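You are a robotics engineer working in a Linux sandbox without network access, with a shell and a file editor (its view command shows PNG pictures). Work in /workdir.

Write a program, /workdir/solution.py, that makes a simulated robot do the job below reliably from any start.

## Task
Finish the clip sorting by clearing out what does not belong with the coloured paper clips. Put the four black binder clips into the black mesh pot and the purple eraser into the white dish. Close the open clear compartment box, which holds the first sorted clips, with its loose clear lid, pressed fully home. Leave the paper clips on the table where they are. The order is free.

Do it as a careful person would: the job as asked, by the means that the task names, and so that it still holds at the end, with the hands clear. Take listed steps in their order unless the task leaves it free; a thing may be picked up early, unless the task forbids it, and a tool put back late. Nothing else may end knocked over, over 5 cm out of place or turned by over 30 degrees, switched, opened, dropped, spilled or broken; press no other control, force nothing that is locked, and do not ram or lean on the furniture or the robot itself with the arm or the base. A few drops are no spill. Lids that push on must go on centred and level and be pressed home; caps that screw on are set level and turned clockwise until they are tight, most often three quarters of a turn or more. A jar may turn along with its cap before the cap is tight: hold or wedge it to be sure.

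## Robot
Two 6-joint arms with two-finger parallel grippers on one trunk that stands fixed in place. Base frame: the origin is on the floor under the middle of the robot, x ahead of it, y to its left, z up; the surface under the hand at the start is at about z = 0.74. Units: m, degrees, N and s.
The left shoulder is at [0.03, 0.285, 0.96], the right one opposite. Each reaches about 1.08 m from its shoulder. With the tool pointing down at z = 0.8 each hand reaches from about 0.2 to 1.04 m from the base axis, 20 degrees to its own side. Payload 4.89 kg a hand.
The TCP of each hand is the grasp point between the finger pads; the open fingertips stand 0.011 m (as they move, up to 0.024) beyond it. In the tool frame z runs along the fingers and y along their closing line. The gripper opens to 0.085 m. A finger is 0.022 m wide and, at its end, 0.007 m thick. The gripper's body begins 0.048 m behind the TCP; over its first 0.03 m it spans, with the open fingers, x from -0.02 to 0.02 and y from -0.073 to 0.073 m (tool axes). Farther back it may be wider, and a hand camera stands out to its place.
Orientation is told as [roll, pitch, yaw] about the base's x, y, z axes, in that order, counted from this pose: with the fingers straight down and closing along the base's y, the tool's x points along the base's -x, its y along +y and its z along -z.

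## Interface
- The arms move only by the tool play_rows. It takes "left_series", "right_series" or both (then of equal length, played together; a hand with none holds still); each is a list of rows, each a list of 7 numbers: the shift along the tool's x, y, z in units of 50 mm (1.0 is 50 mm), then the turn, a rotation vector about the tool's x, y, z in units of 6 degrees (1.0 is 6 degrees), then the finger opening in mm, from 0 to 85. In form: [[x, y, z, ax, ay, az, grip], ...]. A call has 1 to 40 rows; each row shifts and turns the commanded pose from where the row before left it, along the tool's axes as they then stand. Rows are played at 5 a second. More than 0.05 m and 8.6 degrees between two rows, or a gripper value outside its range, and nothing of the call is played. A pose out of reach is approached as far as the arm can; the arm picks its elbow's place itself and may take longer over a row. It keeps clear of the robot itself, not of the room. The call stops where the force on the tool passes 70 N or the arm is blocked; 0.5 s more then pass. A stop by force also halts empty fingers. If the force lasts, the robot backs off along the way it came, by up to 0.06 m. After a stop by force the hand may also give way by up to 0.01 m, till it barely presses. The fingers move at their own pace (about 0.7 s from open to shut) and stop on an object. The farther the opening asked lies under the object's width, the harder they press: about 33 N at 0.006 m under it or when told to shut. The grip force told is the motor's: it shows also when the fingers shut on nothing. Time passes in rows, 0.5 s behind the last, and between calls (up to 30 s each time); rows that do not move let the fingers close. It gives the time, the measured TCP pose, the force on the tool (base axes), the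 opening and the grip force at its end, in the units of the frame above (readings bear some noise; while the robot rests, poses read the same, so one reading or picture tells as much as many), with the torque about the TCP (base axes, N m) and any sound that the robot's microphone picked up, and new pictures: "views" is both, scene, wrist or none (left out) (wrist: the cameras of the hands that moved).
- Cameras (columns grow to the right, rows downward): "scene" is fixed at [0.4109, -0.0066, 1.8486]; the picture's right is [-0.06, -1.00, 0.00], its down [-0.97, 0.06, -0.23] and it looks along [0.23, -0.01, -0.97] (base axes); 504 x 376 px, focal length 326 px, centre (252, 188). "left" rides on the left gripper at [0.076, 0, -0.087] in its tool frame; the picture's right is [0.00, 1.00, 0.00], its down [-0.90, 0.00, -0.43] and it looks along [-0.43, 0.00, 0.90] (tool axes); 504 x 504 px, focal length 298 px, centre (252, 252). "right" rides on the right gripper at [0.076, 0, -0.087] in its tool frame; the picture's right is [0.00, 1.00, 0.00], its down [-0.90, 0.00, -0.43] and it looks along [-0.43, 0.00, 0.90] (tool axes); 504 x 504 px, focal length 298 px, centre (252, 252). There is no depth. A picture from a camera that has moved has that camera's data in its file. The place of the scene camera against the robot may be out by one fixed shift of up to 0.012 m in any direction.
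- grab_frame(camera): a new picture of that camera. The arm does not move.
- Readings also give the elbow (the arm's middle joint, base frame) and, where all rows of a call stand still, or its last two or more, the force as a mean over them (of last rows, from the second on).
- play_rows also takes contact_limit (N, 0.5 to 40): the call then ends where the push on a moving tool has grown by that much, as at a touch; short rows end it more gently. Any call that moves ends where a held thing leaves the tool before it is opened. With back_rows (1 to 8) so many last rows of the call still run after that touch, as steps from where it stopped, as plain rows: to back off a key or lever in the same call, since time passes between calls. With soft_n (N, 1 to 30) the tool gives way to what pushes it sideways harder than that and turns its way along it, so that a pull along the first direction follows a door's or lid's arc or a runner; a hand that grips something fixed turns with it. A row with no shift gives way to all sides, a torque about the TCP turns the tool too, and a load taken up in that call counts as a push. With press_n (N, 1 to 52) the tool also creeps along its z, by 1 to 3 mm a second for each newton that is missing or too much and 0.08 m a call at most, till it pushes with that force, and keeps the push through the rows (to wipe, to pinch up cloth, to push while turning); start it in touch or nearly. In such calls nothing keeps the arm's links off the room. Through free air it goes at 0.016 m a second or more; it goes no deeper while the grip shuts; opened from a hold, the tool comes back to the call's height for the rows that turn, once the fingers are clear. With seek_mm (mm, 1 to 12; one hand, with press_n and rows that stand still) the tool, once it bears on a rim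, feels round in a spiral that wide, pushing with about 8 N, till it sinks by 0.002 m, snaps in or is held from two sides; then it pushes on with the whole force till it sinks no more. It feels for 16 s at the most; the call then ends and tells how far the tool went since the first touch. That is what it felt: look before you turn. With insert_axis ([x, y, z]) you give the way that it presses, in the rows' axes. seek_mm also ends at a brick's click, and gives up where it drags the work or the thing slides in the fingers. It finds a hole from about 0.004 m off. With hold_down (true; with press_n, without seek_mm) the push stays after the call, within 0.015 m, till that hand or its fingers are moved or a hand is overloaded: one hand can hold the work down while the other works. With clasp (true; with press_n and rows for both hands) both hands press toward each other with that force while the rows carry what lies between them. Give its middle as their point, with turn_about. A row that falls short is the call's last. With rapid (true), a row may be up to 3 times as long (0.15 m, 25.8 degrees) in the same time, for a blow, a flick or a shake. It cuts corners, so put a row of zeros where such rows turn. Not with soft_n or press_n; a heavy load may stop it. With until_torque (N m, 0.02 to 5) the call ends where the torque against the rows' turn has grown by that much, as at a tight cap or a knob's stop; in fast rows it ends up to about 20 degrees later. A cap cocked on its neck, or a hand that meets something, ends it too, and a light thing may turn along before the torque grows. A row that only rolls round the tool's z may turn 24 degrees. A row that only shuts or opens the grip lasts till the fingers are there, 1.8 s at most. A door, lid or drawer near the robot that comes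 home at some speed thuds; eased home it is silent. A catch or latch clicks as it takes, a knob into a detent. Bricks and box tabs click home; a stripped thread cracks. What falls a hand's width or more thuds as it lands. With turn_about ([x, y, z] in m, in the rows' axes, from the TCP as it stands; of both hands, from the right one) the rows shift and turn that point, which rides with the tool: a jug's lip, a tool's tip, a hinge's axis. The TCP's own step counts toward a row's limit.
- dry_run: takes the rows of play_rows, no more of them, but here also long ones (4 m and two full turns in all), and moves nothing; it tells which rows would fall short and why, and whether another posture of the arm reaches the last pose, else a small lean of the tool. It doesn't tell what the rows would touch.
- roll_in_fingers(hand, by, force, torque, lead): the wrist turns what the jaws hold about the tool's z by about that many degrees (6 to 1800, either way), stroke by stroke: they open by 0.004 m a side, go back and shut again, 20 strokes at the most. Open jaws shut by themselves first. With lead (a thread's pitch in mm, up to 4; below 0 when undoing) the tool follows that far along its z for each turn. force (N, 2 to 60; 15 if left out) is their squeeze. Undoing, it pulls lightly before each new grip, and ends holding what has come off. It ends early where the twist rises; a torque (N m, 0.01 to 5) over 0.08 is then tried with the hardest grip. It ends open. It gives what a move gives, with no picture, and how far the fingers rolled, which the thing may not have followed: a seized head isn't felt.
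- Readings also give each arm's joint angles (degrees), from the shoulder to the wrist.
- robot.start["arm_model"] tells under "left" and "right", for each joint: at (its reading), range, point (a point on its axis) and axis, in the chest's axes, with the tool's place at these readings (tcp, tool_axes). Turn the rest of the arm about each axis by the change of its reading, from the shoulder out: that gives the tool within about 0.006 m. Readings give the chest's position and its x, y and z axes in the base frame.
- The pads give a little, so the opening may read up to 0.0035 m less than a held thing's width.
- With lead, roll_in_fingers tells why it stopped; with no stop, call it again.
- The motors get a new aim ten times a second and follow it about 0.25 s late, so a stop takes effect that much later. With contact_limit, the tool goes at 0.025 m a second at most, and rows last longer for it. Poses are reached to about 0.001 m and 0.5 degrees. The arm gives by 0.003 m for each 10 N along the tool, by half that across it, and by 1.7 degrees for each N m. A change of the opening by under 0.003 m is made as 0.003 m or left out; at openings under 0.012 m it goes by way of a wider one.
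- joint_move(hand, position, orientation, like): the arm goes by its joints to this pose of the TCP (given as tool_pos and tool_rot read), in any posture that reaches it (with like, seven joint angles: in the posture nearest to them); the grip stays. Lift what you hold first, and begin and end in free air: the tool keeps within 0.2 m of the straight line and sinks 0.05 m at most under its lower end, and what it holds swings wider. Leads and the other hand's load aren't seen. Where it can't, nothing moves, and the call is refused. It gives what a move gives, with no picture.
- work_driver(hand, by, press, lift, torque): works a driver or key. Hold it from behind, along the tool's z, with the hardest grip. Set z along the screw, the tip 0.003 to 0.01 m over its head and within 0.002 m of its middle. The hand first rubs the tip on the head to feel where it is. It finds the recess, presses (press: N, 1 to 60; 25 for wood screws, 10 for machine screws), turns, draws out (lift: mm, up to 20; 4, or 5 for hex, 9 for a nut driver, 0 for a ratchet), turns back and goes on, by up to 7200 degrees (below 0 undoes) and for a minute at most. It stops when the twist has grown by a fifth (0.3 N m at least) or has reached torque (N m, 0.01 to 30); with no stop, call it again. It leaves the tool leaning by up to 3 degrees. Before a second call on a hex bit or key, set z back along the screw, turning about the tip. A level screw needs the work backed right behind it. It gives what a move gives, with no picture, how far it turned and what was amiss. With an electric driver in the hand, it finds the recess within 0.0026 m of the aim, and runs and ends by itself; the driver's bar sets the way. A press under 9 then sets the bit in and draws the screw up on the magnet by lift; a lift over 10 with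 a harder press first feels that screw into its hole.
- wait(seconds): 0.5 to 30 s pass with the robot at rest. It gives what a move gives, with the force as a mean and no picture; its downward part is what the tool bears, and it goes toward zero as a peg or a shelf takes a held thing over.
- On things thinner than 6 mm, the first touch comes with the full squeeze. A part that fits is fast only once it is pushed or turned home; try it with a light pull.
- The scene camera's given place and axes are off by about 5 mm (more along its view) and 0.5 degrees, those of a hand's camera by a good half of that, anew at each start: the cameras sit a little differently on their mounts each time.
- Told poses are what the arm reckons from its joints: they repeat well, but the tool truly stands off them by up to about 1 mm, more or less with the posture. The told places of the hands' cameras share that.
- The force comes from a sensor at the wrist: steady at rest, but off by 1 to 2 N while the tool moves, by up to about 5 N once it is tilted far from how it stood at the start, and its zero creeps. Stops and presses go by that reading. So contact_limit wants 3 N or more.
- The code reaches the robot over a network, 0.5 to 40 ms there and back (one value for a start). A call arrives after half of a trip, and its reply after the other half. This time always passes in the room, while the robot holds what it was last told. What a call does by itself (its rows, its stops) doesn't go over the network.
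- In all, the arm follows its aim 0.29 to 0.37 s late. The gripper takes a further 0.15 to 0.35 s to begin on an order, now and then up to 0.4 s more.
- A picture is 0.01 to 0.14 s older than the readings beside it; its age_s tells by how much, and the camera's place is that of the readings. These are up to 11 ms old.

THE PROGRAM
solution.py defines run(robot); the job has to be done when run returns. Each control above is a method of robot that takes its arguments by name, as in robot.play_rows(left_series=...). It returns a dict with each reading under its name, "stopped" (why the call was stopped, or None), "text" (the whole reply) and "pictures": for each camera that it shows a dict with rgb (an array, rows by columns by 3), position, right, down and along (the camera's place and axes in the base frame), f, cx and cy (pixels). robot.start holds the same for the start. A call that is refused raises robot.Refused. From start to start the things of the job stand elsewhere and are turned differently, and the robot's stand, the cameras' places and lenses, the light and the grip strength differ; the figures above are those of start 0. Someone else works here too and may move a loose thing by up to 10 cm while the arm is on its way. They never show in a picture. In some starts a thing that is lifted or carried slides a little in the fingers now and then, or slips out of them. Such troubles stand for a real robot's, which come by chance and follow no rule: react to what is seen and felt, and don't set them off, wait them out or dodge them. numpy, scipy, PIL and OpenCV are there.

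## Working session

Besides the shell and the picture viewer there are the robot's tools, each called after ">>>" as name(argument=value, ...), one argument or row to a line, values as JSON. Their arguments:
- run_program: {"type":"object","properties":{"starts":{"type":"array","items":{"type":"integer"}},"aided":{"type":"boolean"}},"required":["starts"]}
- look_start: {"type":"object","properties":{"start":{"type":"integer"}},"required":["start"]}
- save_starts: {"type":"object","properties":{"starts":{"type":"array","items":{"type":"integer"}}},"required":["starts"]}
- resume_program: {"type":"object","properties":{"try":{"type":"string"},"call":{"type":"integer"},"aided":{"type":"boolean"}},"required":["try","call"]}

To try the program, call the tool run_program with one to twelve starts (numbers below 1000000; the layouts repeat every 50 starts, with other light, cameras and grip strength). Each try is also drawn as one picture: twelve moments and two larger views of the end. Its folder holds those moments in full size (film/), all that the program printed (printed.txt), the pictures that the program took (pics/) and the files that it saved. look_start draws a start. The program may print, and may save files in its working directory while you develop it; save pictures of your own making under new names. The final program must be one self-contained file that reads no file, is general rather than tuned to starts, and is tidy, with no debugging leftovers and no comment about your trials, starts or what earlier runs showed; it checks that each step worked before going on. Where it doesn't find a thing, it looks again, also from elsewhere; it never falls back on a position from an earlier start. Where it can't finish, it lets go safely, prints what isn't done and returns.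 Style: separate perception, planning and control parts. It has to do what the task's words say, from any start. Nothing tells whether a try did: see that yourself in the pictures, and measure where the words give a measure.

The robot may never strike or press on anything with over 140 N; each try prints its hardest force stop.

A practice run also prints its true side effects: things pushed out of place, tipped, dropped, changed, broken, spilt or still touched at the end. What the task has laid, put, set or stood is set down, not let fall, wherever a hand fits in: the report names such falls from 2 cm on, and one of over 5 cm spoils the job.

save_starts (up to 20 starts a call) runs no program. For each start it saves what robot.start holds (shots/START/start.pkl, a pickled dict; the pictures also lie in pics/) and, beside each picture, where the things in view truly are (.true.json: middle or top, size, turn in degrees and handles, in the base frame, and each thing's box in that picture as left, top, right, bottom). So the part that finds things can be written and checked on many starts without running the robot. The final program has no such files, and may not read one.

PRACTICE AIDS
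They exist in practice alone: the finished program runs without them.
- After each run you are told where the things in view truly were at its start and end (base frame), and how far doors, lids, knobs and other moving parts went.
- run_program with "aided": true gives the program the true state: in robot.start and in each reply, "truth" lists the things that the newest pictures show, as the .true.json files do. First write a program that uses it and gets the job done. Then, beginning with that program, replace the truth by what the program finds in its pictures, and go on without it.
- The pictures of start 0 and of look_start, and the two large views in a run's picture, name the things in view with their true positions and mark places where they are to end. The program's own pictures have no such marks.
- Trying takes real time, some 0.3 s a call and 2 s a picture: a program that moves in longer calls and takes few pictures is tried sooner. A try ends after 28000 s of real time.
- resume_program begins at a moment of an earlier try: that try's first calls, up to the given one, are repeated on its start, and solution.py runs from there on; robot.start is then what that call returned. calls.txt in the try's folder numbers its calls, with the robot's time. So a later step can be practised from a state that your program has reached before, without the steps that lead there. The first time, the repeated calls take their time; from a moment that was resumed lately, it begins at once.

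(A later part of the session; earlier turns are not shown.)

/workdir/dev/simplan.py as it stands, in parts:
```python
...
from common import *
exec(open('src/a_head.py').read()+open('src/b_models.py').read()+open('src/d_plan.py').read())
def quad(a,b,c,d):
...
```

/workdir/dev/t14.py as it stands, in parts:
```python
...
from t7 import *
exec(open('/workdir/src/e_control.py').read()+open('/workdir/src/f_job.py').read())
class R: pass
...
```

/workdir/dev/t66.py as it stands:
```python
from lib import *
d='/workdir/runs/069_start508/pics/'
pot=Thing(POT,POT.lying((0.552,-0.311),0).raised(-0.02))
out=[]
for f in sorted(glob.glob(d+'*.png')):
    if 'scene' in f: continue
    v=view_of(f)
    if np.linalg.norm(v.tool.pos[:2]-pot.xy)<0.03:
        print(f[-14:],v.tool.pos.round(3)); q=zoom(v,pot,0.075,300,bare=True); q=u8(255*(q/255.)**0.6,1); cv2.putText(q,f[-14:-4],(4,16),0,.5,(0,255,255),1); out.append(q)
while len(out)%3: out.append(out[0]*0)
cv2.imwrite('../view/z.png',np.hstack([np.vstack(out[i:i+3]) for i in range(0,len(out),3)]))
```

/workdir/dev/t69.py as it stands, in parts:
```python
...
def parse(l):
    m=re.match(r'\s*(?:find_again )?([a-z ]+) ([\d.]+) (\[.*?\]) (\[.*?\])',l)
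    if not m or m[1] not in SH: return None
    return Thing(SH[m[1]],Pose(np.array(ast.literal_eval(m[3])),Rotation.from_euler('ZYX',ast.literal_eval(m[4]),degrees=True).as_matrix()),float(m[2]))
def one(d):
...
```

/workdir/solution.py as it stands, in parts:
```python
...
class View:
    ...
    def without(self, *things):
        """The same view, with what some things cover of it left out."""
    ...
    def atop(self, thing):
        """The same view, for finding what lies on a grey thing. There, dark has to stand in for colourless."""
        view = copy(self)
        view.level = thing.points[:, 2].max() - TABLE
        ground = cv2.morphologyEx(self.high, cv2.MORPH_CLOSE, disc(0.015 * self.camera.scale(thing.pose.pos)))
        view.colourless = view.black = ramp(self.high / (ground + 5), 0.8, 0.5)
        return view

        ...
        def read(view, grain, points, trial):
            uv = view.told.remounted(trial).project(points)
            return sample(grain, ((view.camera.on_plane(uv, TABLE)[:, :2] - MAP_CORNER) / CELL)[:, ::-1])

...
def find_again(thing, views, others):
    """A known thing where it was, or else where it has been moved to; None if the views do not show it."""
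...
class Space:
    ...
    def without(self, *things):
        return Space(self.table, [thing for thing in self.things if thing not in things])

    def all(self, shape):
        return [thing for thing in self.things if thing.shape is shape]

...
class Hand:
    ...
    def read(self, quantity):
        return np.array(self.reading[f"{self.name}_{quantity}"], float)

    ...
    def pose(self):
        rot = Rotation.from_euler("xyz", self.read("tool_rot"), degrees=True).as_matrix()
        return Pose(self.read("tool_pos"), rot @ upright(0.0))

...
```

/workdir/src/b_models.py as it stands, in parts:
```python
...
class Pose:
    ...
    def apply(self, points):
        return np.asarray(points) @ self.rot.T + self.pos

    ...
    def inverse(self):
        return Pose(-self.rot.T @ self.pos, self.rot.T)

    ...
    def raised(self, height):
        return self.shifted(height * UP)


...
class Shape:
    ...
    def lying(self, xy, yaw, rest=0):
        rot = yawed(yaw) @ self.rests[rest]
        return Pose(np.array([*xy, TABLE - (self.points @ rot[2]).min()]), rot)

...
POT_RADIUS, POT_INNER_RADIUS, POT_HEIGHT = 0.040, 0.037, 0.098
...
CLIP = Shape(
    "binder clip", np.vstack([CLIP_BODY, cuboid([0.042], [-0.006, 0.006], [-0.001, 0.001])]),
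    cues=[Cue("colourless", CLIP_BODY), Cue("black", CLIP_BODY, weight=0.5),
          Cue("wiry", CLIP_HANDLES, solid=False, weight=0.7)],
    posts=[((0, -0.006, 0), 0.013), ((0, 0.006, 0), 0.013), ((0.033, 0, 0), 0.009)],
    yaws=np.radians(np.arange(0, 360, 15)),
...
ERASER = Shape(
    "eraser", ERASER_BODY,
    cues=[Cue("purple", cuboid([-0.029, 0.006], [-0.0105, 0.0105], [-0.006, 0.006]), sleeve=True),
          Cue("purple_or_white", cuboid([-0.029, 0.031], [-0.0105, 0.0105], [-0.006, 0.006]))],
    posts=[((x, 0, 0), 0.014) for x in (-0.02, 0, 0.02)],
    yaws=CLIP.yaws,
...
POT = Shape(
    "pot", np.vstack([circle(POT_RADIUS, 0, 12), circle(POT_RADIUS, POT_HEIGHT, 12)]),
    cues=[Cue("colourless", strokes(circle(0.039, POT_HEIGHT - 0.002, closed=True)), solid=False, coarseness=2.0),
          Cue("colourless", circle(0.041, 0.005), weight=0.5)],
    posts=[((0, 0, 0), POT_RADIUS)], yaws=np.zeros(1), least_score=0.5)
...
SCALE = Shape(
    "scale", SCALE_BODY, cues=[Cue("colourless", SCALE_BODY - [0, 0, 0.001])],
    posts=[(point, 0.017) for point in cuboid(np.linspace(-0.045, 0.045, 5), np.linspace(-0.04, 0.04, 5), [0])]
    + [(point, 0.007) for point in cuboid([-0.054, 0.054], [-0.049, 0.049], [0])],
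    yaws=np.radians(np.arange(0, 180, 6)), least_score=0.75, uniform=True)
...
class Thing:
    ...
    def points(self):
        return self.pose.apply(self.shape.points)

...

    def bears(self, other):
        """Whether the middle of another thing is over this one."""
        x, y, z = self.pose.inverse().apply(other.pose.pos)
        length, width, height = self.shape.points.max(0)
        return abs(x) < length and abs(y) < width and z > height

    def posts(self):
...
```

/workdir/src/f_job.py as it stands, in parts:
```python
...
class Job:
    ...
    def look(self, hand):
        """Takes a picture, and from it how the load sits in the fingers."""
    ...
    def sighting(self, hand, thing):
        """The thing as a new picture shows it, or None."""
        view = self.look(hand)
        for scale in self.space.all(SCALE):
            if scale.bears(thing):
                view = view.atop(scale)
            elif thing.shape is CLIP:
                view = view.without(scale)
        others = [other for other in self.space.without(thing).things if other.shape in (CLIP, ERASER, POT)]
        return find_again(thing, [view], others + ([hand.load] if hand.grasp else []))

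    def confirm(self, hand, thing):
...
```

```bash
cd /workdir; python3 - <<'E'
p='src/b_models.py';s=open(p).read()
old='''    def bears(self, other):
        """Whether the middle of another thing is over this one."""
        x, y, z = self.pose.inverse().apply(other.pose.pos)
        length, width, height = self.shape.points.max(0)
        return abs(x) < length and abs(y) < width and z > height
'''
new='''    def clearance(self, other):
        """How far the middle of another thing lies outside this one's outline, seen from above."""
        return (abs(self.pose.inverse().apply(other.pose.pos)) - self.shape.points.max(0))[:2].max()

    def bears(self, other):
        """Whether the middle of another thing is over this one."""
        return self.clearance(other) < 0 and other.pose.pos[2] > self.points[:, 2].max()
'''
assert old in s;open(p,'w').write(s.replace(old,new))
p='src/f_job.py';s=open(p).read()
old='''        """The thing as a new picture shows it, or None."""
        view = self.look(hand)
        for scale in self.space.all(SCALE):
            if scale.bears(thing):
                view = view.atop(scale)
            elif thing.shape is CLIP:
                view = view.without(scale)
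        others = [other for other in self.space.without(thing).things if other.shape in (CLIP, ERASER, POT)]
        return find_again(thing, [view], others + ([hand.load] if hand.grasp else []))
'''
new='''        """The thing as a new picture shows it, or None. The scale is colourless like the pot and the clips."""
        view, scales = self.look(hand), self.space.all(SCALE)
        for scale in scales:
            if scale.bears(thing):
                view = view.atop(scale)
            elif thing.shape is CLIP:
                view = view.without(scale)
        others = [other for other in self.space.without(thing).things if other.shape in (CLIP, ERASER, POT)]
        seen = find_again(thing, [view], others + ([hand.load] if hand.grasp else []))
        if seen and seen.shape is POT and any(scale.clearance(seen) < POT_RADIUS / 2 for scale in scales):
            return None
        return seen
'''
assert old in s;open(p,'w').write(s.replace(old,new))
E
dev/build.sh; cd dev; cat > t71.py <<'E'
from t69 import *
# the true pot is never rejected: its clearance from the scale in all surveys of the trace runs
cs=[]
for f in sorted(glob.glob('/workdir/runs/06*/log.txt')):
    for block in open(f).read().split('STOCK')[1:]:
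        st={}
        for l in block.split('alike')[0].split('\n'):
            t=parse(l)
            if t: st.setdefault(t.shape,t)
        if POT in st and SCALE in st: cs.append((round(float(st[SCALE].clearance(st[POT])),3),f[14:26]))
print(len(cs),sorted(cs)[:6])
sc=Thing(SCALE,SCALE.lying((0.76,-0.285),np.pi/2))
print('false fit of 515',sc.clearance(Thing(POT,POT.lying((0.794,-0.245),0))))
print('bears',sc.bears(Thing(CLIP,CLIP.lying((0.78,-0.3),0).raised(0.021))),sc.bears(Thing(CLIP,CLIP.lying((0.78,-0.3),0))),sc.bears(Thing(CLIP,CLIP.lying((0.88,-0.3),0).raised(0.021))))
E
python3 t71.py; awk 'length>120' ../solution.py | wc -l
```

```text
1844 solution.py
146 [(0.074, '065_start434'), (0.074, '065_start434'), (0.075, '065_start434'), (0.075, '065_start434'), (0.076, '065_start434'), (0.076, '065_start436')]
false fit of 515 -0.020000000000000018
bears True False False
0
```

>>> run_program(
  starts=[565,512,518,520,523,526,531,534,537,548],
)

```text
start 565: the program ran to its end; ended at 803 s after 346 calls; force stops 0; side effects: none; picture: runs/070_start565/film.png
truly, at the start (base frame, m): compartment box middle [0.49, 0.103, 0.75], turned -90.0 degrees; binder clip middle [0.891, -0.08, 0.748], turned -29.0 degrees; pen pot middle [0.613, -0.215, 0.789], turned 53.0 degrees; binder clip middle [0.769, -0.059, 0.748], turned -148.0 degrees; binder clip middle [0.808, 0.24, 0.748], turned 124.0 degrees; binder clip middle [0.717, 0.022, 0.748], turned -59.0 degrees; eraser middle [0.789, -0.125, 0.746], turned -16.0 degrees; weighing dish middle [0.927, -0.302, 0.752], turned -148.0 degrees; power key middle [0.718, -0.245, 0.757], slid to -0.0 (shut 0.0, open 0.002); tare key middle [0.718, -0.325, 0.757], slid to -0.0 (shut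 0.0, open 0.002); counting scale middle [0.76, -0.285, 0.751], turned -90.0 degrees; paper clip middle [0.503, 0.13, 0.743], turned -90.0 degrees; paper clip middle [0.477, 0.131, 0.743], turned -90.0 degrees; paper clip middle [0.503, 0.069, 0.743], turned -90.0 degrees; paper clip middle [0.477, 0.069, 0.743], turned -90.0 degrees; box lid middle [0.54, -0.06, 0.743], turned -90.0 degrees
truly, at the end (base frame, m): compartment box middle [0.495, 0.099, 0.75], turned -90.0 degrees; binder clip middle [0.619, -0.217, 0.765], turned -52.0 degrees; pen pot middle [0.608, -0.216, 0.789], turned 48.0 degrees; binder clip middle [0.611, -0.212, 0.752], turned -163.0 degrees; binder clip middle [0.607, -0.21, 0.779], turned 12.0 degrees; binder clip middle [0.614, -0.224, 0.756], turned -50.0 degrees; eraser middle [0.928, -0.302, 0.762], turned -31.0 degrees; weighing dish middle [0.928, -0.302, 0.752], turned -147.0 degrees
truly, parts that move: power key slides from 0 (shut) to 2 (open) mm: -0 at the start, -0 to -0 on the way, -0 at the end; tare key slides from 0 (shut) to 2 (open) mm: -0 at the start, -0 to -0 on the way, -0 at the end; blue-edged board turns from 4 (shut) to -50 (open) degrees: 0 at the start, 0 to 0 on the way, 0 at the end
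Looking again, since the lid slipped from the fingers.
Looking again, since the lid slipped from the fingers.
Looking again, since the binder clip slipped from the fingers.
The job is done.

start 512: the program ran to its end; ended at 445 s after 190 calls; force stops 0; side effects: none; picture: runs/070_start512/film.png
truly, at the start (base frame, m): compartment box middle [0.34, 0.053, 0.75], turned -90.0 degrees; binder clip middle [0.762, -0.111, 0.748], turned -83.0 degrees; pen pot middle [0.522, -0.183, 0.789], turned -103.0 degrees; binder clip middle [0.672, -0.055, 0.748], turned -121.0 degrees; binder clip middle [0.677, 0.197, 0.748], turned 30.0 degrees; binder clip middle [0.416, -0.03, 0.748], turned 87.0 degrees; eraser middle [0.605, 0.116, 0.746], turned 133.0 degrees; weighing dish middle [0.921, -0.088, 0.752], turned -134.0 degrees; power key middle [0.568, -0.295, 0.757], slid to -0.0 (shut 0.0, open 0.002); counting scale middle [0.61, -0.335, 0.751], turned -90.0 degrees; tare key middle [0.568, -0.375, 0.757], slid to -0.0 (shut 0.0, open 0.002); box lid middle [0.39, -0.11, 0.743], turned -90.0 degrees; paper clip middle [0.353, 0.081, 0.743], turned -90.0 degrees; outer white lead middle [0.718, 0.355, 0.743]; paper clip middle [0.353, 0.019, 0.743], turned -90.0 degrees; inner white lead middle [0.708, 0.377, 0.743]
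truly, at the end (base frame, m): compartment box middle [0.344, 0.047, 0.75], turned -90.0 degrees; binder clip middle [0.516, -0.19, 0.77], turned -71.0 degrees; pen pot middle [0.522, -0.183, 0.789], turned -103.0 degrees; binder clip middle [0.526, -0.177, 0.763], turned -138.0 degrees; binder clip middle [0.522, -0.176, 0.782], turned 165.0 degrees; binder clip middle [0.516, -0.184, 0.752], turned 78.0 degrees; eraser middle [0.922, -0.087, 0.763], turned 68.0 degrees; weighing dish middle [0.921, -0.087, 0.752], turned -134.0 degrees
truly, parts that move: power key slides from 0 (shut) to 2 (open) mm: -0 at the start, -0 to -0 on the way, -0 at the end; tare key slides from 0 (shut) to 2 (open) mm: -0 at the start, -0 to -0 on the way, -0 at the end; blue-edged board turns from 4 (shut) to -50 (open) degrees: 0 at the start, 0 to 0 on the way, 0 at the end; wide cable flap turns from 0 (shut) to 100 (open) degrees: -0 at the start, -0 to -0 on the way, -0 at the end; narrow cable flap turns from 0 (shut) to 100 (open) degrees: -0 at the start, -0 to -0 on the way, -0 at the end
The job is done.

start 518: the program ran to its end; ended at 667 s after 279 calls; force stops 0; side effects: none; picture: runs/070_start518/film.png
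truly, at the start (base frame, m): compartment box middle [0.44, 0.103, 0.75], turned -90.0 degrees; binder clip middle [0.825, -0.114, 0.748], turned 105.0 degrees; pen pot middle [0.434, -0.271, 0.789], turned 13.0 degrees; binder clip middle [0.693, -0.039, 0.748], turned 91.0 degrees; binder clip middle [0.797, 0.268, 0.748], turned -53.0 degrees; binder clip middle [0.673, 0.04, 0.748], turned 67.0 degrees; eraser middle [0.67, 0.115, 0.746], turned -84.0 degrees; weighing dish middle [0.994, -0.08, 0.752], turned 111.0 degrees; outer white lead middle [0.818, 0.405, 0.743]; inner white lead middle [0.808, 0.427, 0.743]; tare key middle [0.668, -0.325, 0.757], slid to -0.0 (shut 0.0, open 0.002); power key middle [0.668, -0.245, 0.757], slid to -0.0 (shut 0.0, open 0.002); counting scale middle [0.71, -0.285, 0.751], turned -90.0 degrees; paper clip middle [0.846, 0.095, 0.741], turned -116.0 degrees; paper clip middle [0.812, 0.05, 0.741], turned -85.0 degrees; paper clip middle [0.85, 0.068, 0.743], turned -175.0 degrees
truly, at the end (base frame, m): compartment box middle [0.44, 0.102, 0.75], turned -90.0 degrees; binder clip middle [0.428, -0.262, 0.761], turned 107.0 degrees; pen pot middle [0.437, -0.272, 0.789], turned 10.0 degrees; binder clip middle [0.44, -0.277, 0.752], turned 83.0 degrees; binder clip middle [0.431, -0.269, 0.774], turned -112.0 degrees; binder clip middle [0.426, -0.271, 0.755], turned -6.0 degrees; eraser middle [0.995, -0.079, 0.761], turned -145.0 degrees; weighing dish middle [0.994, -0.08, 0.752], turned 111.0 degrees
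truly, parts that move: tare key slides from 0 (shut) to 2 (open) mm: -0 at the start, -0 to -0 on the way, -0 at the end; power key slides from 0 (shut) to 2 (open) mm: -0 at the start, -0 to -0 on the way, -0 at the end; blue-edged board turns from 4 (shut) to -50 (open) degrees: 0 at the start, 0 to 0 on the way, 0 at the end; wide cable flap turns from 0 (shut) to 100 (open) degrees: -0 at the start, -0 to -0 on the way, -0 at the end; narrow cable flap turns from 0 (shut) to 100 (open) degrees: -0 at the start, -0 to -0 on the way, -0 at the end
Looking again, since the binder clip slipped from the fingers.
Looking again, since the binder clip slipped from the fingers.
The job is done.

start 520: the program ran to its end; ended at 559 s after 232 calls; force stops 0; side effects: none; picture: runs/070_start520/film.png
truly, at the start (base frame, m): compartment box middle [0.49, 0.053, 0.75], turned -90.0 degrees; binder clip middle [0.844, -0.208, 0.748], turned -5.0 degrees; pen pot middle [0.535, -0.365, 0.789], turned -174.0 degrees; binder clip middle [0.775, -0.098, 0.748], turned -41.0 degrees; binder clip middle [0.823, 0.147, 0.748], turned -40.0 degrees; binder clip middle [0.673, -0.047, 0.748], turned -94.0 degrees; eraser middle [0.989, 0.131, 0.746], turned 74.0 degrees; weighing dish middle [0.877, -0.327, 0.752], turned 85.0 degrees; paper clip middle [0.503, 0.08, 0.743], turned -90.0 degrees; paper clip middle [0.477, 0.081, 0.743], turned -90.0 degrees; power key middle [0.718, -0.295, 0.757], slid to -0.0 (shut 0.0, open 0.002); tare key middle [0.718, -0.375, 0.757], slid to -0.0 (shut 0.0, open 0.002); paper clip middle [0.503, 0.019, 0.743], turned -90.0 degrees; paper clip middle [0.477, 0.019, 0.743], turned -90.0 degrees; counting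 scale middle [0.76, -0.335, 0.751], turned -90.0 degrees; box lid middle [0.54, -0.11, 0.743], turned -90.0 degrees
truly, at the end (base frame, m): compartment box middle [0.495, 0.048, 0.75], turned -90.0 degrees; pen pot middle [0.528, -0.363, 0.789], turned 178.0 degrees; binder clip middle [0.522, -0.364, 0.762], turned -134.0 degrees; binder clip middle [0.536, -0.362, 0.778], turned -76.0 degrees; binder clip middle [0.541, -0.356, 0.766], turned -117.0 degrees; eraser middle [0.878, -0.326, 0.763], turned 75.0 degrees; weighing dish middle [0.878, -0.326, 0.752], turned 84.0 degrees
truly, parts that move: power key slides from 0 (shut) to 2 (open) mm: -0 at the start, -0 to -0 on the way, -0 at the end; tare key slides from 0 (shut) to 2 (open) mm: -0 at the start, -0 to -0 on the way, -0 at the end; blue-edged board turns from 4 (shut) to -50 (open) degrees: 0 at the start, 0 to 0 on the way, 0 at the end; wide cable flap turns from 0 (shut) to 100 (open) degrees: -0 at the start, -0 to -0 on the way, -0 at the end; narrow cable flap turns from 0 (shut) to 100 (open) degrees: -0 at the start, -0 to -0 on the way, -0 at the end
Looking again, since the eraser slipped from the fingers.
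The job is done.

start 523: the program ran to its end; ended at 529 s after 220 calls; force stops 0; side effects: none; picture: runs/070_start523/film.png
truly, at the start (base frame, m): compartment box middle [0.49, 0.153, 0.75], turned -90.0 degrees; binder clip middle [0.89, -0.04, 0.748], turned -90.0 degrees; pen pot middle [0.694, -0.028, 0.789], turned -72.0 degrees; binder clip middle [0.75, 0.056, 0.748], turned 81.0 degrees; binder clip middle [0.776, 0.301, 0.748], turned 34.0 degrees; binder clip middle [0.562, 0.084, 0.748], turned 45.0 degrees; eraser middle [0.797, -0.028, 0.746], turned 12.0 degrees; weighing dish middle [1.062, -0.077, 0.752], turned 67.0 degrees; paper clip middle [0.503, 0.18, 0.743], turned -90.0 degrees; power key middle [0.718, -0.195, 0.757], slid to -0.0 (shut 0.0, open 0.002); paper clip middle [0.477, 0.181, 0.743], turned -90.0 degrees; tare key middle [0.718, -0.275, 0.757], slid to -0.0 (shut 0.0, open 0.002); counting scale middle [0.76, -0.235, 0.751], turned -90.0 degrees; paper clip middle [0.503, 0.119, 0.743], turned -90.0 degrees; paper clip middle [0.477, 0.119, 0.743], turned -90.0 degrees; box lid middle [0.54, -0.01, 0.743], turned -90.0 degrees
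truly, at the end (base frame, m): compartment box middle [0.495, 0.148, 0.75], turned -90.0 degrees; binder clip middle [0.692, -0.016, 0.762], turned -72.0 degrees; pen pot middle [0.691, -0.03, 0.789], turned -73.0 degrees; binder clip middle [0.697, -0.031, 0.752], turned 54.0 degrees; binder clip middle [0.698, -0.018, 0.769], turned 26.0 degrees; binder clip middle [0.678, -0.026, 0.757], turned 9.0 degrees; eraser middle [1.064, -0.077, 0.761], turned -69.0 degrees; weighing dish middle [1.062, -0.078, 0.752], turned 67.0 degrees
truly, parts that move: power key slides from 0 (shut) to 2 (open) mm: -0 at the start, -0 to -0 on the way, -0 at the end; tare key slides from 0 (shut) to 2 (open) mm: -0 at the start, -0 to -0 on the way, -0 at the end
The job is done.

start 526: the program ran to its end; ended at 469 s after 196 calls; force stops 0; side effects: none; picture: runs/070_start526/film.png
truly, at the start (base frame, m): compartment box middle [0.49, 0.053, 0.75], turned -90.0 degrees; binder clip middle [0.833, -0.118, 0.748], turned 23.0 degrees; pen pot middle [0.604, -0.379, 0.789], turned -176.0 degrees; binder clip middle [0.765, -0.048, 0.748], turned 58.0 degrees; binder clip middle [0.809, 0.17, 0.748], turned -92.0 degrees; binder clip middle [0.61, -0.033, 0.748], turned -130.0 degrees; eraser middle [1.012, 0.095, 0.746], turned -55.0 degrees; weighing dish middle [0.949, -0.289, 0.752], turned 39.0 degrees; paper clip middle [0.503, 0.08, 0.743], turned -90.0 degrees; paper clip middle [0.477, 0.081, 0.743], turned -90.0 degrees; paper clip middle [0.503, 0.019, 0.743], turned -90.0 degrees; paper clip middle [0.477, 0.019, 0.743], turned -90.0 degrees; tare key middle [0.718, -0.375, 0.757], slid to -0.0 (shut 0.0, open 0.002); power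 key middle [0.718, -0.295, 0.757], slid to -0.0 (shut 0.0, open 0.002); counting scale middle [0.76, -0.335, 0.751], turned -90.0 degrees; pick-up magnet middle [0.75, -0.56, 0.77], turned -90.0 degrees
truly, at the end (base frame, m): compartment box middle [0.494, 0.047, 0.75], turned -90.0 degrees; binder clip middle [0.598, -0.374, 0.752], turned 3.0 degrees; pen pot middle [0.597, -0.377, 0.789], turned -171.0 degrees; binder clip middle [0.609, -0.369, 0.772], turned 16.0 degrees; binder clip middle [0.572, -0.373, 0.769], turned -100.0 degrees; binder clip middle [0.601, -0.372, 0.763], turned 171.0 degrees; eraser middle [0.948, -0.289, 0.761], turned -76.0 degrees; weighing dish middle [0.949, -0.289, 0.752], turned 40.0 degrees
truly, parts that move: tare key slides from 0 (shut) to 2 (open) mm: -0 at the start, -0 to -0 on the way, -0 at the end; power key slides from 0 (shut) to 2 (open) mm: -0 at the start, -0 to -0 on the way, -0 at the end; blue-edged board turns from 4 (shut) to -50 (open) degrees: 0 at the start, 0 to 0 on the way, 0 at the end
The job is done.

start 531: the program ran to its end; ended at 538 s after 234 calls; force stops 0; side effects: none; picture: runs/070_start531/film.png
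truly, at the start (base frame, m): compartment box middle [0.39, 0.103, 0.75], turned -90.0 degrees; binder clip middle [0.765, -0.089, 0.748], turned 119.0 degrees; pen pot middle [0.482, -0.227, 0.789], turned -40.0 degrees; binder clip middle [0.67, -0.019, 0.748], turned -34.0 degrees; binder clip middle [0.741, 0.187, 0.748], turned -107.0 degrees; binder clip middle [0.588, 0.051, 0.748], turned -43.0 degrees; eraser middle [0.682, 0.075, 0.746], turned 126.0 degrees; weighing dish middle [0.922, -0.128, 0.752], turned -114.0 degrees; power key middle [0.618, -0.245, 0.757], slid to -0.0 (shut 0.0, open 0.002); paper clip middle [0.403, 0.131, 0.743], turned -90.0 degrees; tare key middle [0.618, -0.325, 0.757], slid to -0.0 (shut 0.0, open 0.002); paper clip middle [0.377, 0.131, 0.743], turned -90.0 degrees; paper clip middle [0.403, 0.069, 0.743], turned -90.0 degrees; counting scale middle [0.66, -0.285, 0.751], turned -90.0 degrees; paper clip middle [0.377, 0.069, 0.743], turned -90.0 degrees
truly, at the end (base frame, m): compartment box middle [0.395, 0.098, 0.75], turned -90.0 degrees; binder clip middle [0.487, -0.239, 0.764], turned 106.0 degrees; pen pot middle [0.484, -0.23, 0.789], turned -43.0 degrees; binder clip middle [0.48, -0.227, 0.752], turned -37.0 degrees; binder clip middle [0.492, -0.233, 0.775], turned -146.0 degrees; binder clip middle [0.491, -0.221, 0.757], turned -116.0 degrees; eraser middle [0.924, -0.125, 0.763], turned 60.0 degrees; weighing dish middle [0.923, -0.125, 0.752], turned -114.0 degrees
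truly, parts that move: power key slides from 0 (shut) to 2 (open) mm: -0 at the start, -0 to -0 on the way, -0 at the end; tare key slides from 0 (shut) to 2 (open) mm: -0 at the start, -0 to -0 on the way, -0 at the end; blue-edged board turns from 4 (shut) to -50 (open) degrees: 0 at the start, 0 to 0 on the way, 0 at the end
Looking again, since the binder clip slipped from the fingers.
The job is done.

start 534: the program ran to its end; ended at 513 s after 223 calls; force stops 0; side effects: none; picture: runs/070_start534/film.png
truly, at the start (base frame, m): compartment box middle [0.49, 0.153, 0.75], turned -90.0 degrees; binder clip middle [0.862, -0.044, 0.748], turned 153.0 degrees; pen pot middle [0.625, -0.23, 0.789], turned 142.0 degrees; binder clip middle [0.796, 0.028, 0.748], turned 70.0 degrees; binder clip middle [0.834, 0.277, 0.748], turned -155.0 degrees; binder clip middle [0.643, 0.104, 0.748], turned 12.0 degrees; eraser middle [0.736, 0.122, 0.746], turned 178.0 degrees; weighing dish middle [1.051, -0.038, 0.752], turned 21.0 degrees; power key middle [0.718, -0.195, 0.757], slid to -0.0 (shut 0.0, open 0.002); tare key middle [0.718, -0.275, 0.757], slid to -0.0 (shut 0.0, open 0.002); box lid middle [0.54, -0.01, 0.743], turned -90.0 degrees; counting scale middle [0.76, -0.235, 0.751], turned -90.0 degrees; paper clip middle [0.503, 0.18, 0.743], turned -90.0 degrees; paper clip middle [0.477, 0.181, 0.743], turned -90.0 degrees; paper clip middle [0.503, 0.119, 0.743], turned -90.0 degrees; paper clip middle [0.477, 0.119, 0.743], turned -90.0 degrees
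truly, at the end (base frame, m): compartment box middle [0.495, 0.148, 0.75], turned -90.0 degrees; binder clip middle [0.611, -0.226, 0.756], turned 153.0 degrees; pen pot middle [0.622, -0.23, 0.789], turned 141.0 degrees; binder clip middle [0.623, -0.227, 0.752], turned 52.0 degrees; binder clip middle [0.628, -0.24, 0.776], turned 129.0 degrees; binder clip middle [0.614, -0.227, 0.767], turned -24.0 degrees; eraser middle [1.052, -0.039, 0.761], turned 111.0 degrees; weighing dish middle [1.051, -0.039, 0.752], turned 21.0 degrees
truly, parts that move: power key slides from 0 (shut) to 2 (open) mm: -0 at the start, -0 to -0 on the way, -0 at the end; tare key slides from 0 (shut) to 2 (open) mm: -0 at the start, -0 to -0 on the way, -0 at the end; wide cable flap turns from 0 (shut) to 100 (open) degrees: -0 at the start, -0 to -0 on the way, -0 at the end; narrow cable flap turns from 0 (shut) to 100 (open) degrees: -0 at the start, -0 to -0 on the way, -0 at the end
Looking again, since the binder clip slipped from the fingers.
The job is done.

start 537: the program ran to its end; ended at 421 s after 183 calls; force stops 0; side effects: none; picture: runs/070_start537/film.png
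truly, at the start (base frame, m): compartment box middle [0.49, 0.053, 0.75], turned -90.0 degrees; binder clip middle [0.89, -0.14, 0.748], turned -90.0 degrees; pen pot middle [0.559, -0.229, 0.789], turned -153.0 degrees; binder clip middle [0.836, -0.073, 0.748], turned -76.0 degrees; binder clip middle [0.833, 0.221, 0.748], turned 93.0 degrees; binder clip middle [0.665, -0.005, 0.748], turned -42.0 degrees; eraser middle [0.779, 0.155, 0.746], turned 69.0 degrees; weighing dish middle [1.075, -0.186, 0.752], turned -80.0 degrees; paper clip middle [0.503, 0.08, 0.743], turned -90.0 degrees; paper clip middle [0.477, 0.081, 0.743], turned -90.0 degrees; paper clip middle [0.503, 0.019, 0.743], turned -90.0 degrees; paper clip middle [0.477, 0.019, 0.743], turned -90.0 degrees; power key middle [0.718, -0.295, 0.757], slid to -0.0 (shut 0.0, open 0.002); tare key middle [0.718, -0.375, 0.757], slid to -0.0 (shut 0.0, open 0.002); counting scale middle [0.76, -0.335, 0.751], turned -90.0 degrees
truly, at the end (base frame, m): compartment box middle [0.495, 0.049, 0.75], turned -90.0 degrees; binder clip middle [0.568, -0.215, 0.768], turned -105.0 degrees; pen pot middle [0.557, -0.226, 0.789], turned -149.0 degrees; binder clip middle [0.563, -0.214, 0.758], turned -88.0 degrees; binder clip middle [0.556, -0.241, 0.763], turned -12.0 degrees; binder clip middle [0.551, -0.226, 0.752], turned -60.0 degrees; eraser middle [1.077, -0.185, 0.761], turned 11.0 degrees; weighing dish middle [1.076, -0.185, 0.752], turned -80.0 degrees
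truly, parts that move: power key slides from 0 (shut) to 2 (open) mm: -0 at the start, -0 to -0 on the way, -0 at the end; tare key slides from 0 (shut) to 2 (open) mm: -0 at the start, -0 to -0 on the way, -0 at the end; blue-edged board turns from 4 (shut) to -50 (open) degrees: 0 at the start, 0 to 0 on the way, 0 at the end; wide cable flap turns from 0 (shut) to 100 (open) degrees: -0 at the start, -0 to -0 on the way, -0 at the end; narrow cable flap turns from 0 (shut) to 100 (open) degrees: -0 at the start, -0 to -0 on the way, -0 at the end
The job is done.

start 548: the program ran to its end; ended at 448 s after 183 calls; force stops 0; side effects: none; picture: runs/070_start548/film.png
truly, at the start (base frame, m): compartment box middle [0.44, 0.153, 0.75], turned -90.0 degrees; binder clip middle [0.84, -0.04, 0.748], turned -90.0 degrees; pen pot middle [0.463, -0.217, 0.789], turned 139.0 degrees; binder clip middle [0.725, 0.011, 0.748], turned -176.0 degrees; binder clip middle [0.771, 0.322, 0.748], turned -142.0 degrees; binder clip middle [0.561, 0.074, 0.748], turned 95.0 degrees; eraser middle [0.802, 0.224, 0.746], turned 6.0 degrees; weighing dish middle [0.882, -0.247, 0.752], turned 127.0 degrees; power key middle [0.668, -0.195, 0.757], slid to -0.0 (shut 0.0, open 0.002); box lid middle [0.49, -0.01, 0.743], turned -90.0 degrees; tare key middle [0.668, -0.275, 0.757], slid to -0.0 (shut 0.0, open 0.002); paper clip middle [0.453, 0.181, 0.743], turned -90.0 degrees; counting scale middle [0.71, -0.235, 0.751], turned -90.0 degrees; paper clip middle [0.427, 0.181, 0.743], turned -90.0 degrees; paper clip middle [0.453, 0.119, 0.743], turned -90.0 degrees; paper clip middle [0.427, 0.119, 0.743], turned -90.0 degrees
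truly, at the end (base frame, m): compartment box middle [0.444, 0.148, 0.75], turned -90.0 degrees; binder clip middle [0.459, -0.218, 0.764], turned -101.0 degrees; pen pot middle [0.463, -0.213, 0.789], turned 134.0 degrees; binder clip middle [0.457, -0.208, 0.757], turned 151.0 degrees; binder clip middle [0.473, -0.221, 0.786], turned 178.0 degrees; binder clip middle [0.463, -0.211, 0.752], turned 56.0 degrees; eraser middle [0.883, -0.247, 0.761], turned -138.0 degrees; weighing dish middle [0.882, -0.246, 0.752], turned 128.0 degrees
truly, parts that move: power key slides from 0 (shut) to 2 (open) mm: -0 at the start, -0 to -0 on the way, -0 at the end; tare key slides from 0 (shut) to 2 (open) mm: -0 at the start, -0 to -0 on the way, -0 at the end; blue-edged board turns from 4 (shut) to -50 (open) degrees: 0 at the start, 0 to 0 on the way, 0 at the end
The job is done.
```

```bash
cd /workdir; python3 dev/endcheck.py 070_start565:0.495:0.099 070_start512:0.344:0.047 070_start518:0.44:0.102 070_start520:0.495:0.048 070_start523:0.495:0.148 070_start526:0.494:0.047 070_start531:0.395:0.098 070_start534:0.495:0.148 070_start537:0.495:0.049 070_start548:0.444:0.148; cd dev; sed -i 's/069_start508/070_start520/; s/(0.552,-0.311)/(0.531,-0.364)/' t66.py; python3 t66.py; cd ..; cp solution.py dev/final_v6.py; cmp solution.py runs/070_start520/solution.py && echo "same file as tested"; grep -n -i "open(\|pickle\|truth\|trace\|TODO" solution.py
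```

```text
070_start565 lid underside z-table 0.0148 tilt 1.2 off 0.0033 score 0.77
070_start512 lid underside z-table 0.0146 tilt 0.5 off 0.0015 score 0.58
070_start518 lid underside z-table 0.0156 tilt 0.4 off 0.0016 score 0.54
070_start520 lid underside z-table 0.0161 tilt 2.1 off 0.0015 score 0.67
070_start523 lid underside z-table 0.0142 tilt 1.2 off 0.0025 score 0.71
070_start526 lid underside z-table 0.0170 tilt 0.9 off 0.0022 score 0.64
070_start531 lid underside z-table 0.0161 tilt 0.3 off 0.0033 score 0.60
070_start534 lid underside z-table 0.0140 tilt 1.7 off 0.0019 score 0.62
070_start537 lid underside z-table 0.0170 tilt 2.2 off 0.0022 score 0.70
070_start548 lid underside z-table 0.0168 tilt 1.0 off 0.0029 score 0.79
/086_right.png [ 0.528 -0.371  0.882]
/089_right.png [ 0.53  -0.37   0.836]
/094_right.png [ 0.531 -0.371  0.883]
/107_right.png [ 0.526 -0.358  0.883]
/110_right.png [ 0.526 -0.36   0.837]
/114_right.png [ 0.526 -0.36   0.883]
/125_right.png [ 0.523 -0.368  0.884]
/128_right.png [ 0.521 -0.367  0.837]
/132_right.png [ 0.521 -0.367  0.884]
/143_right.png [ 0.523 -0.366  0.892]
/146_right.png [ 0.521 -0.364  0.838]
/150_right.png [ 0.521 -0.364  0.892]
same file as tested
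```

View /workdir/dev/endcheck.png

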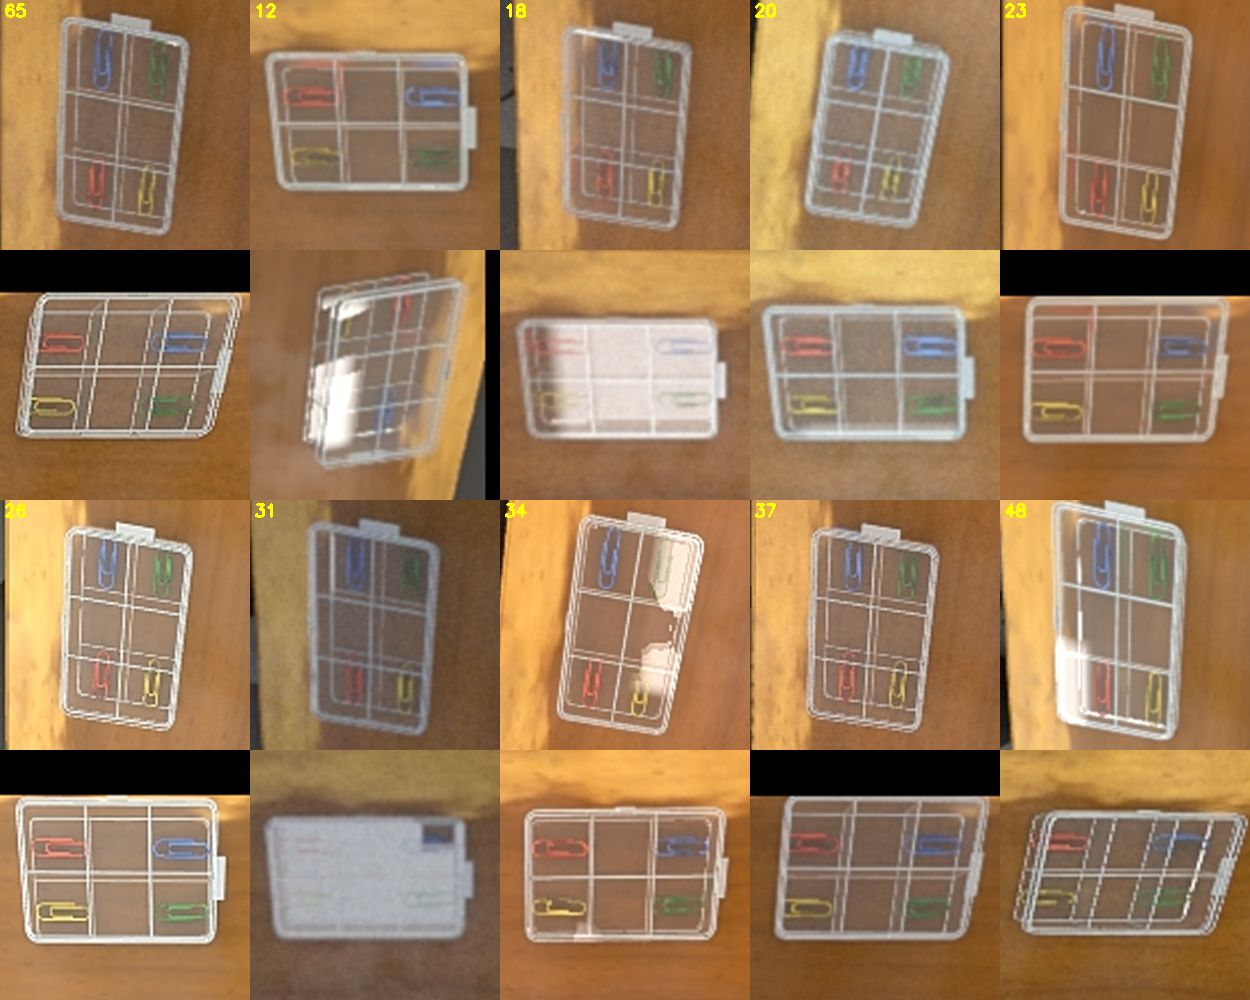

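View /workdir/view/z.png

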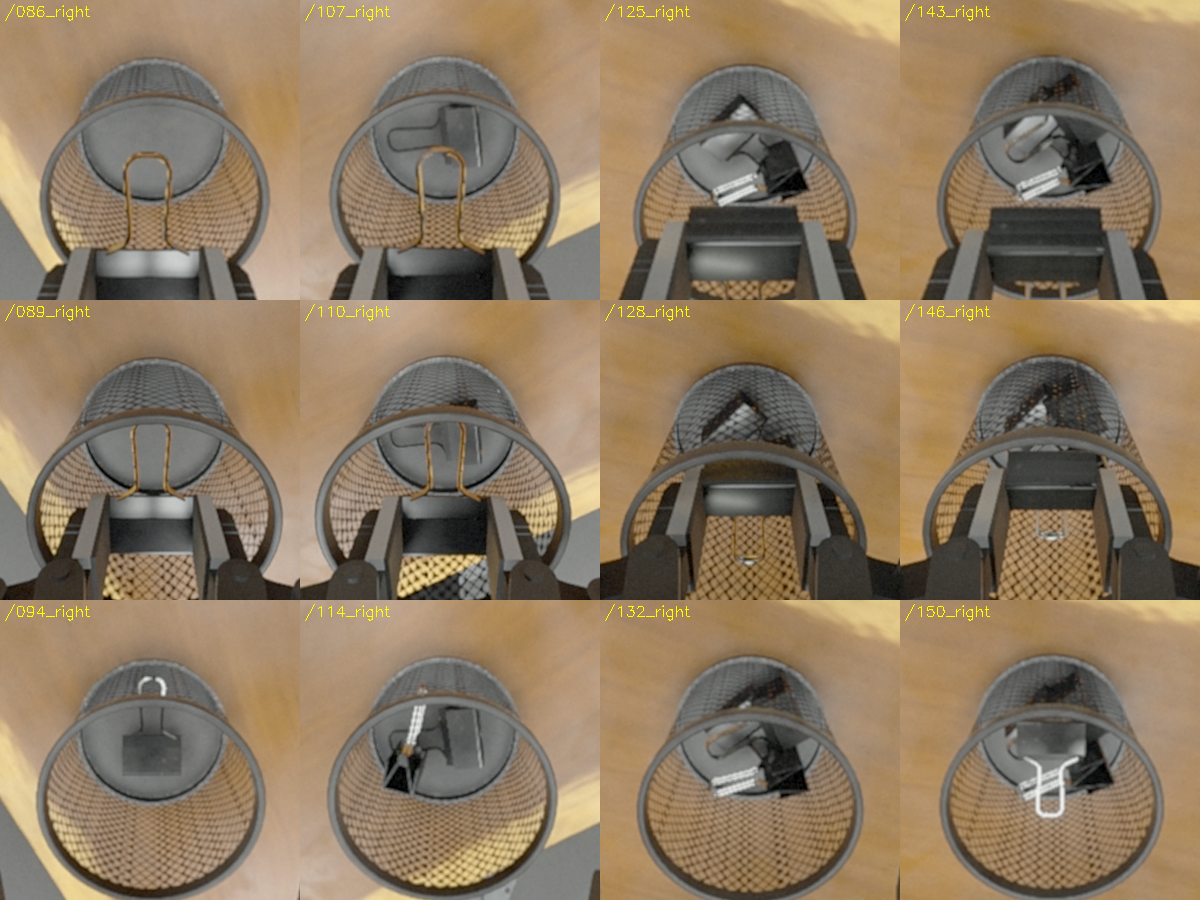

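View /workdir/runs/070_start520/film.png

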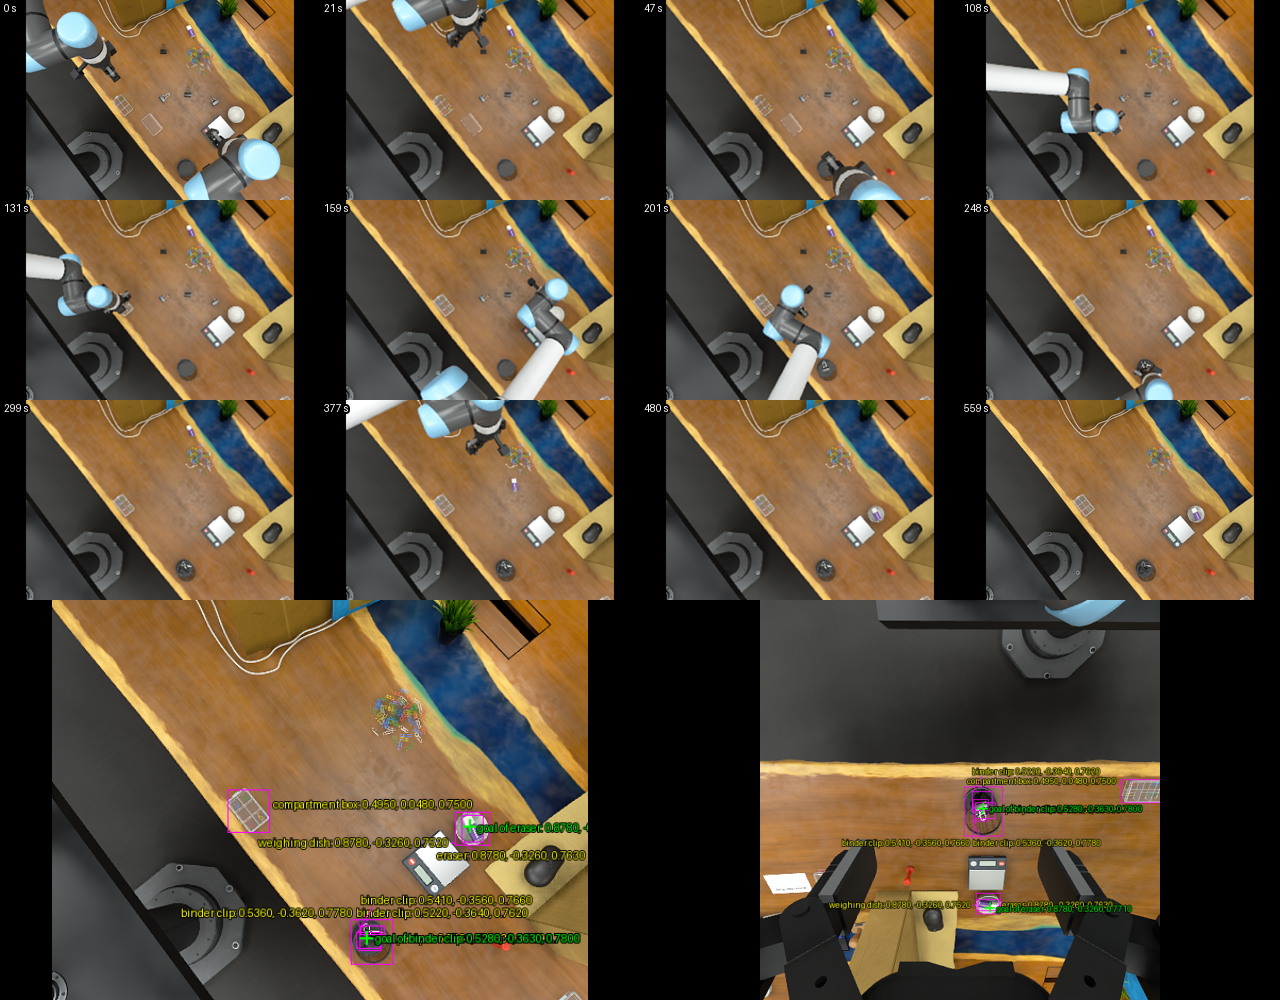

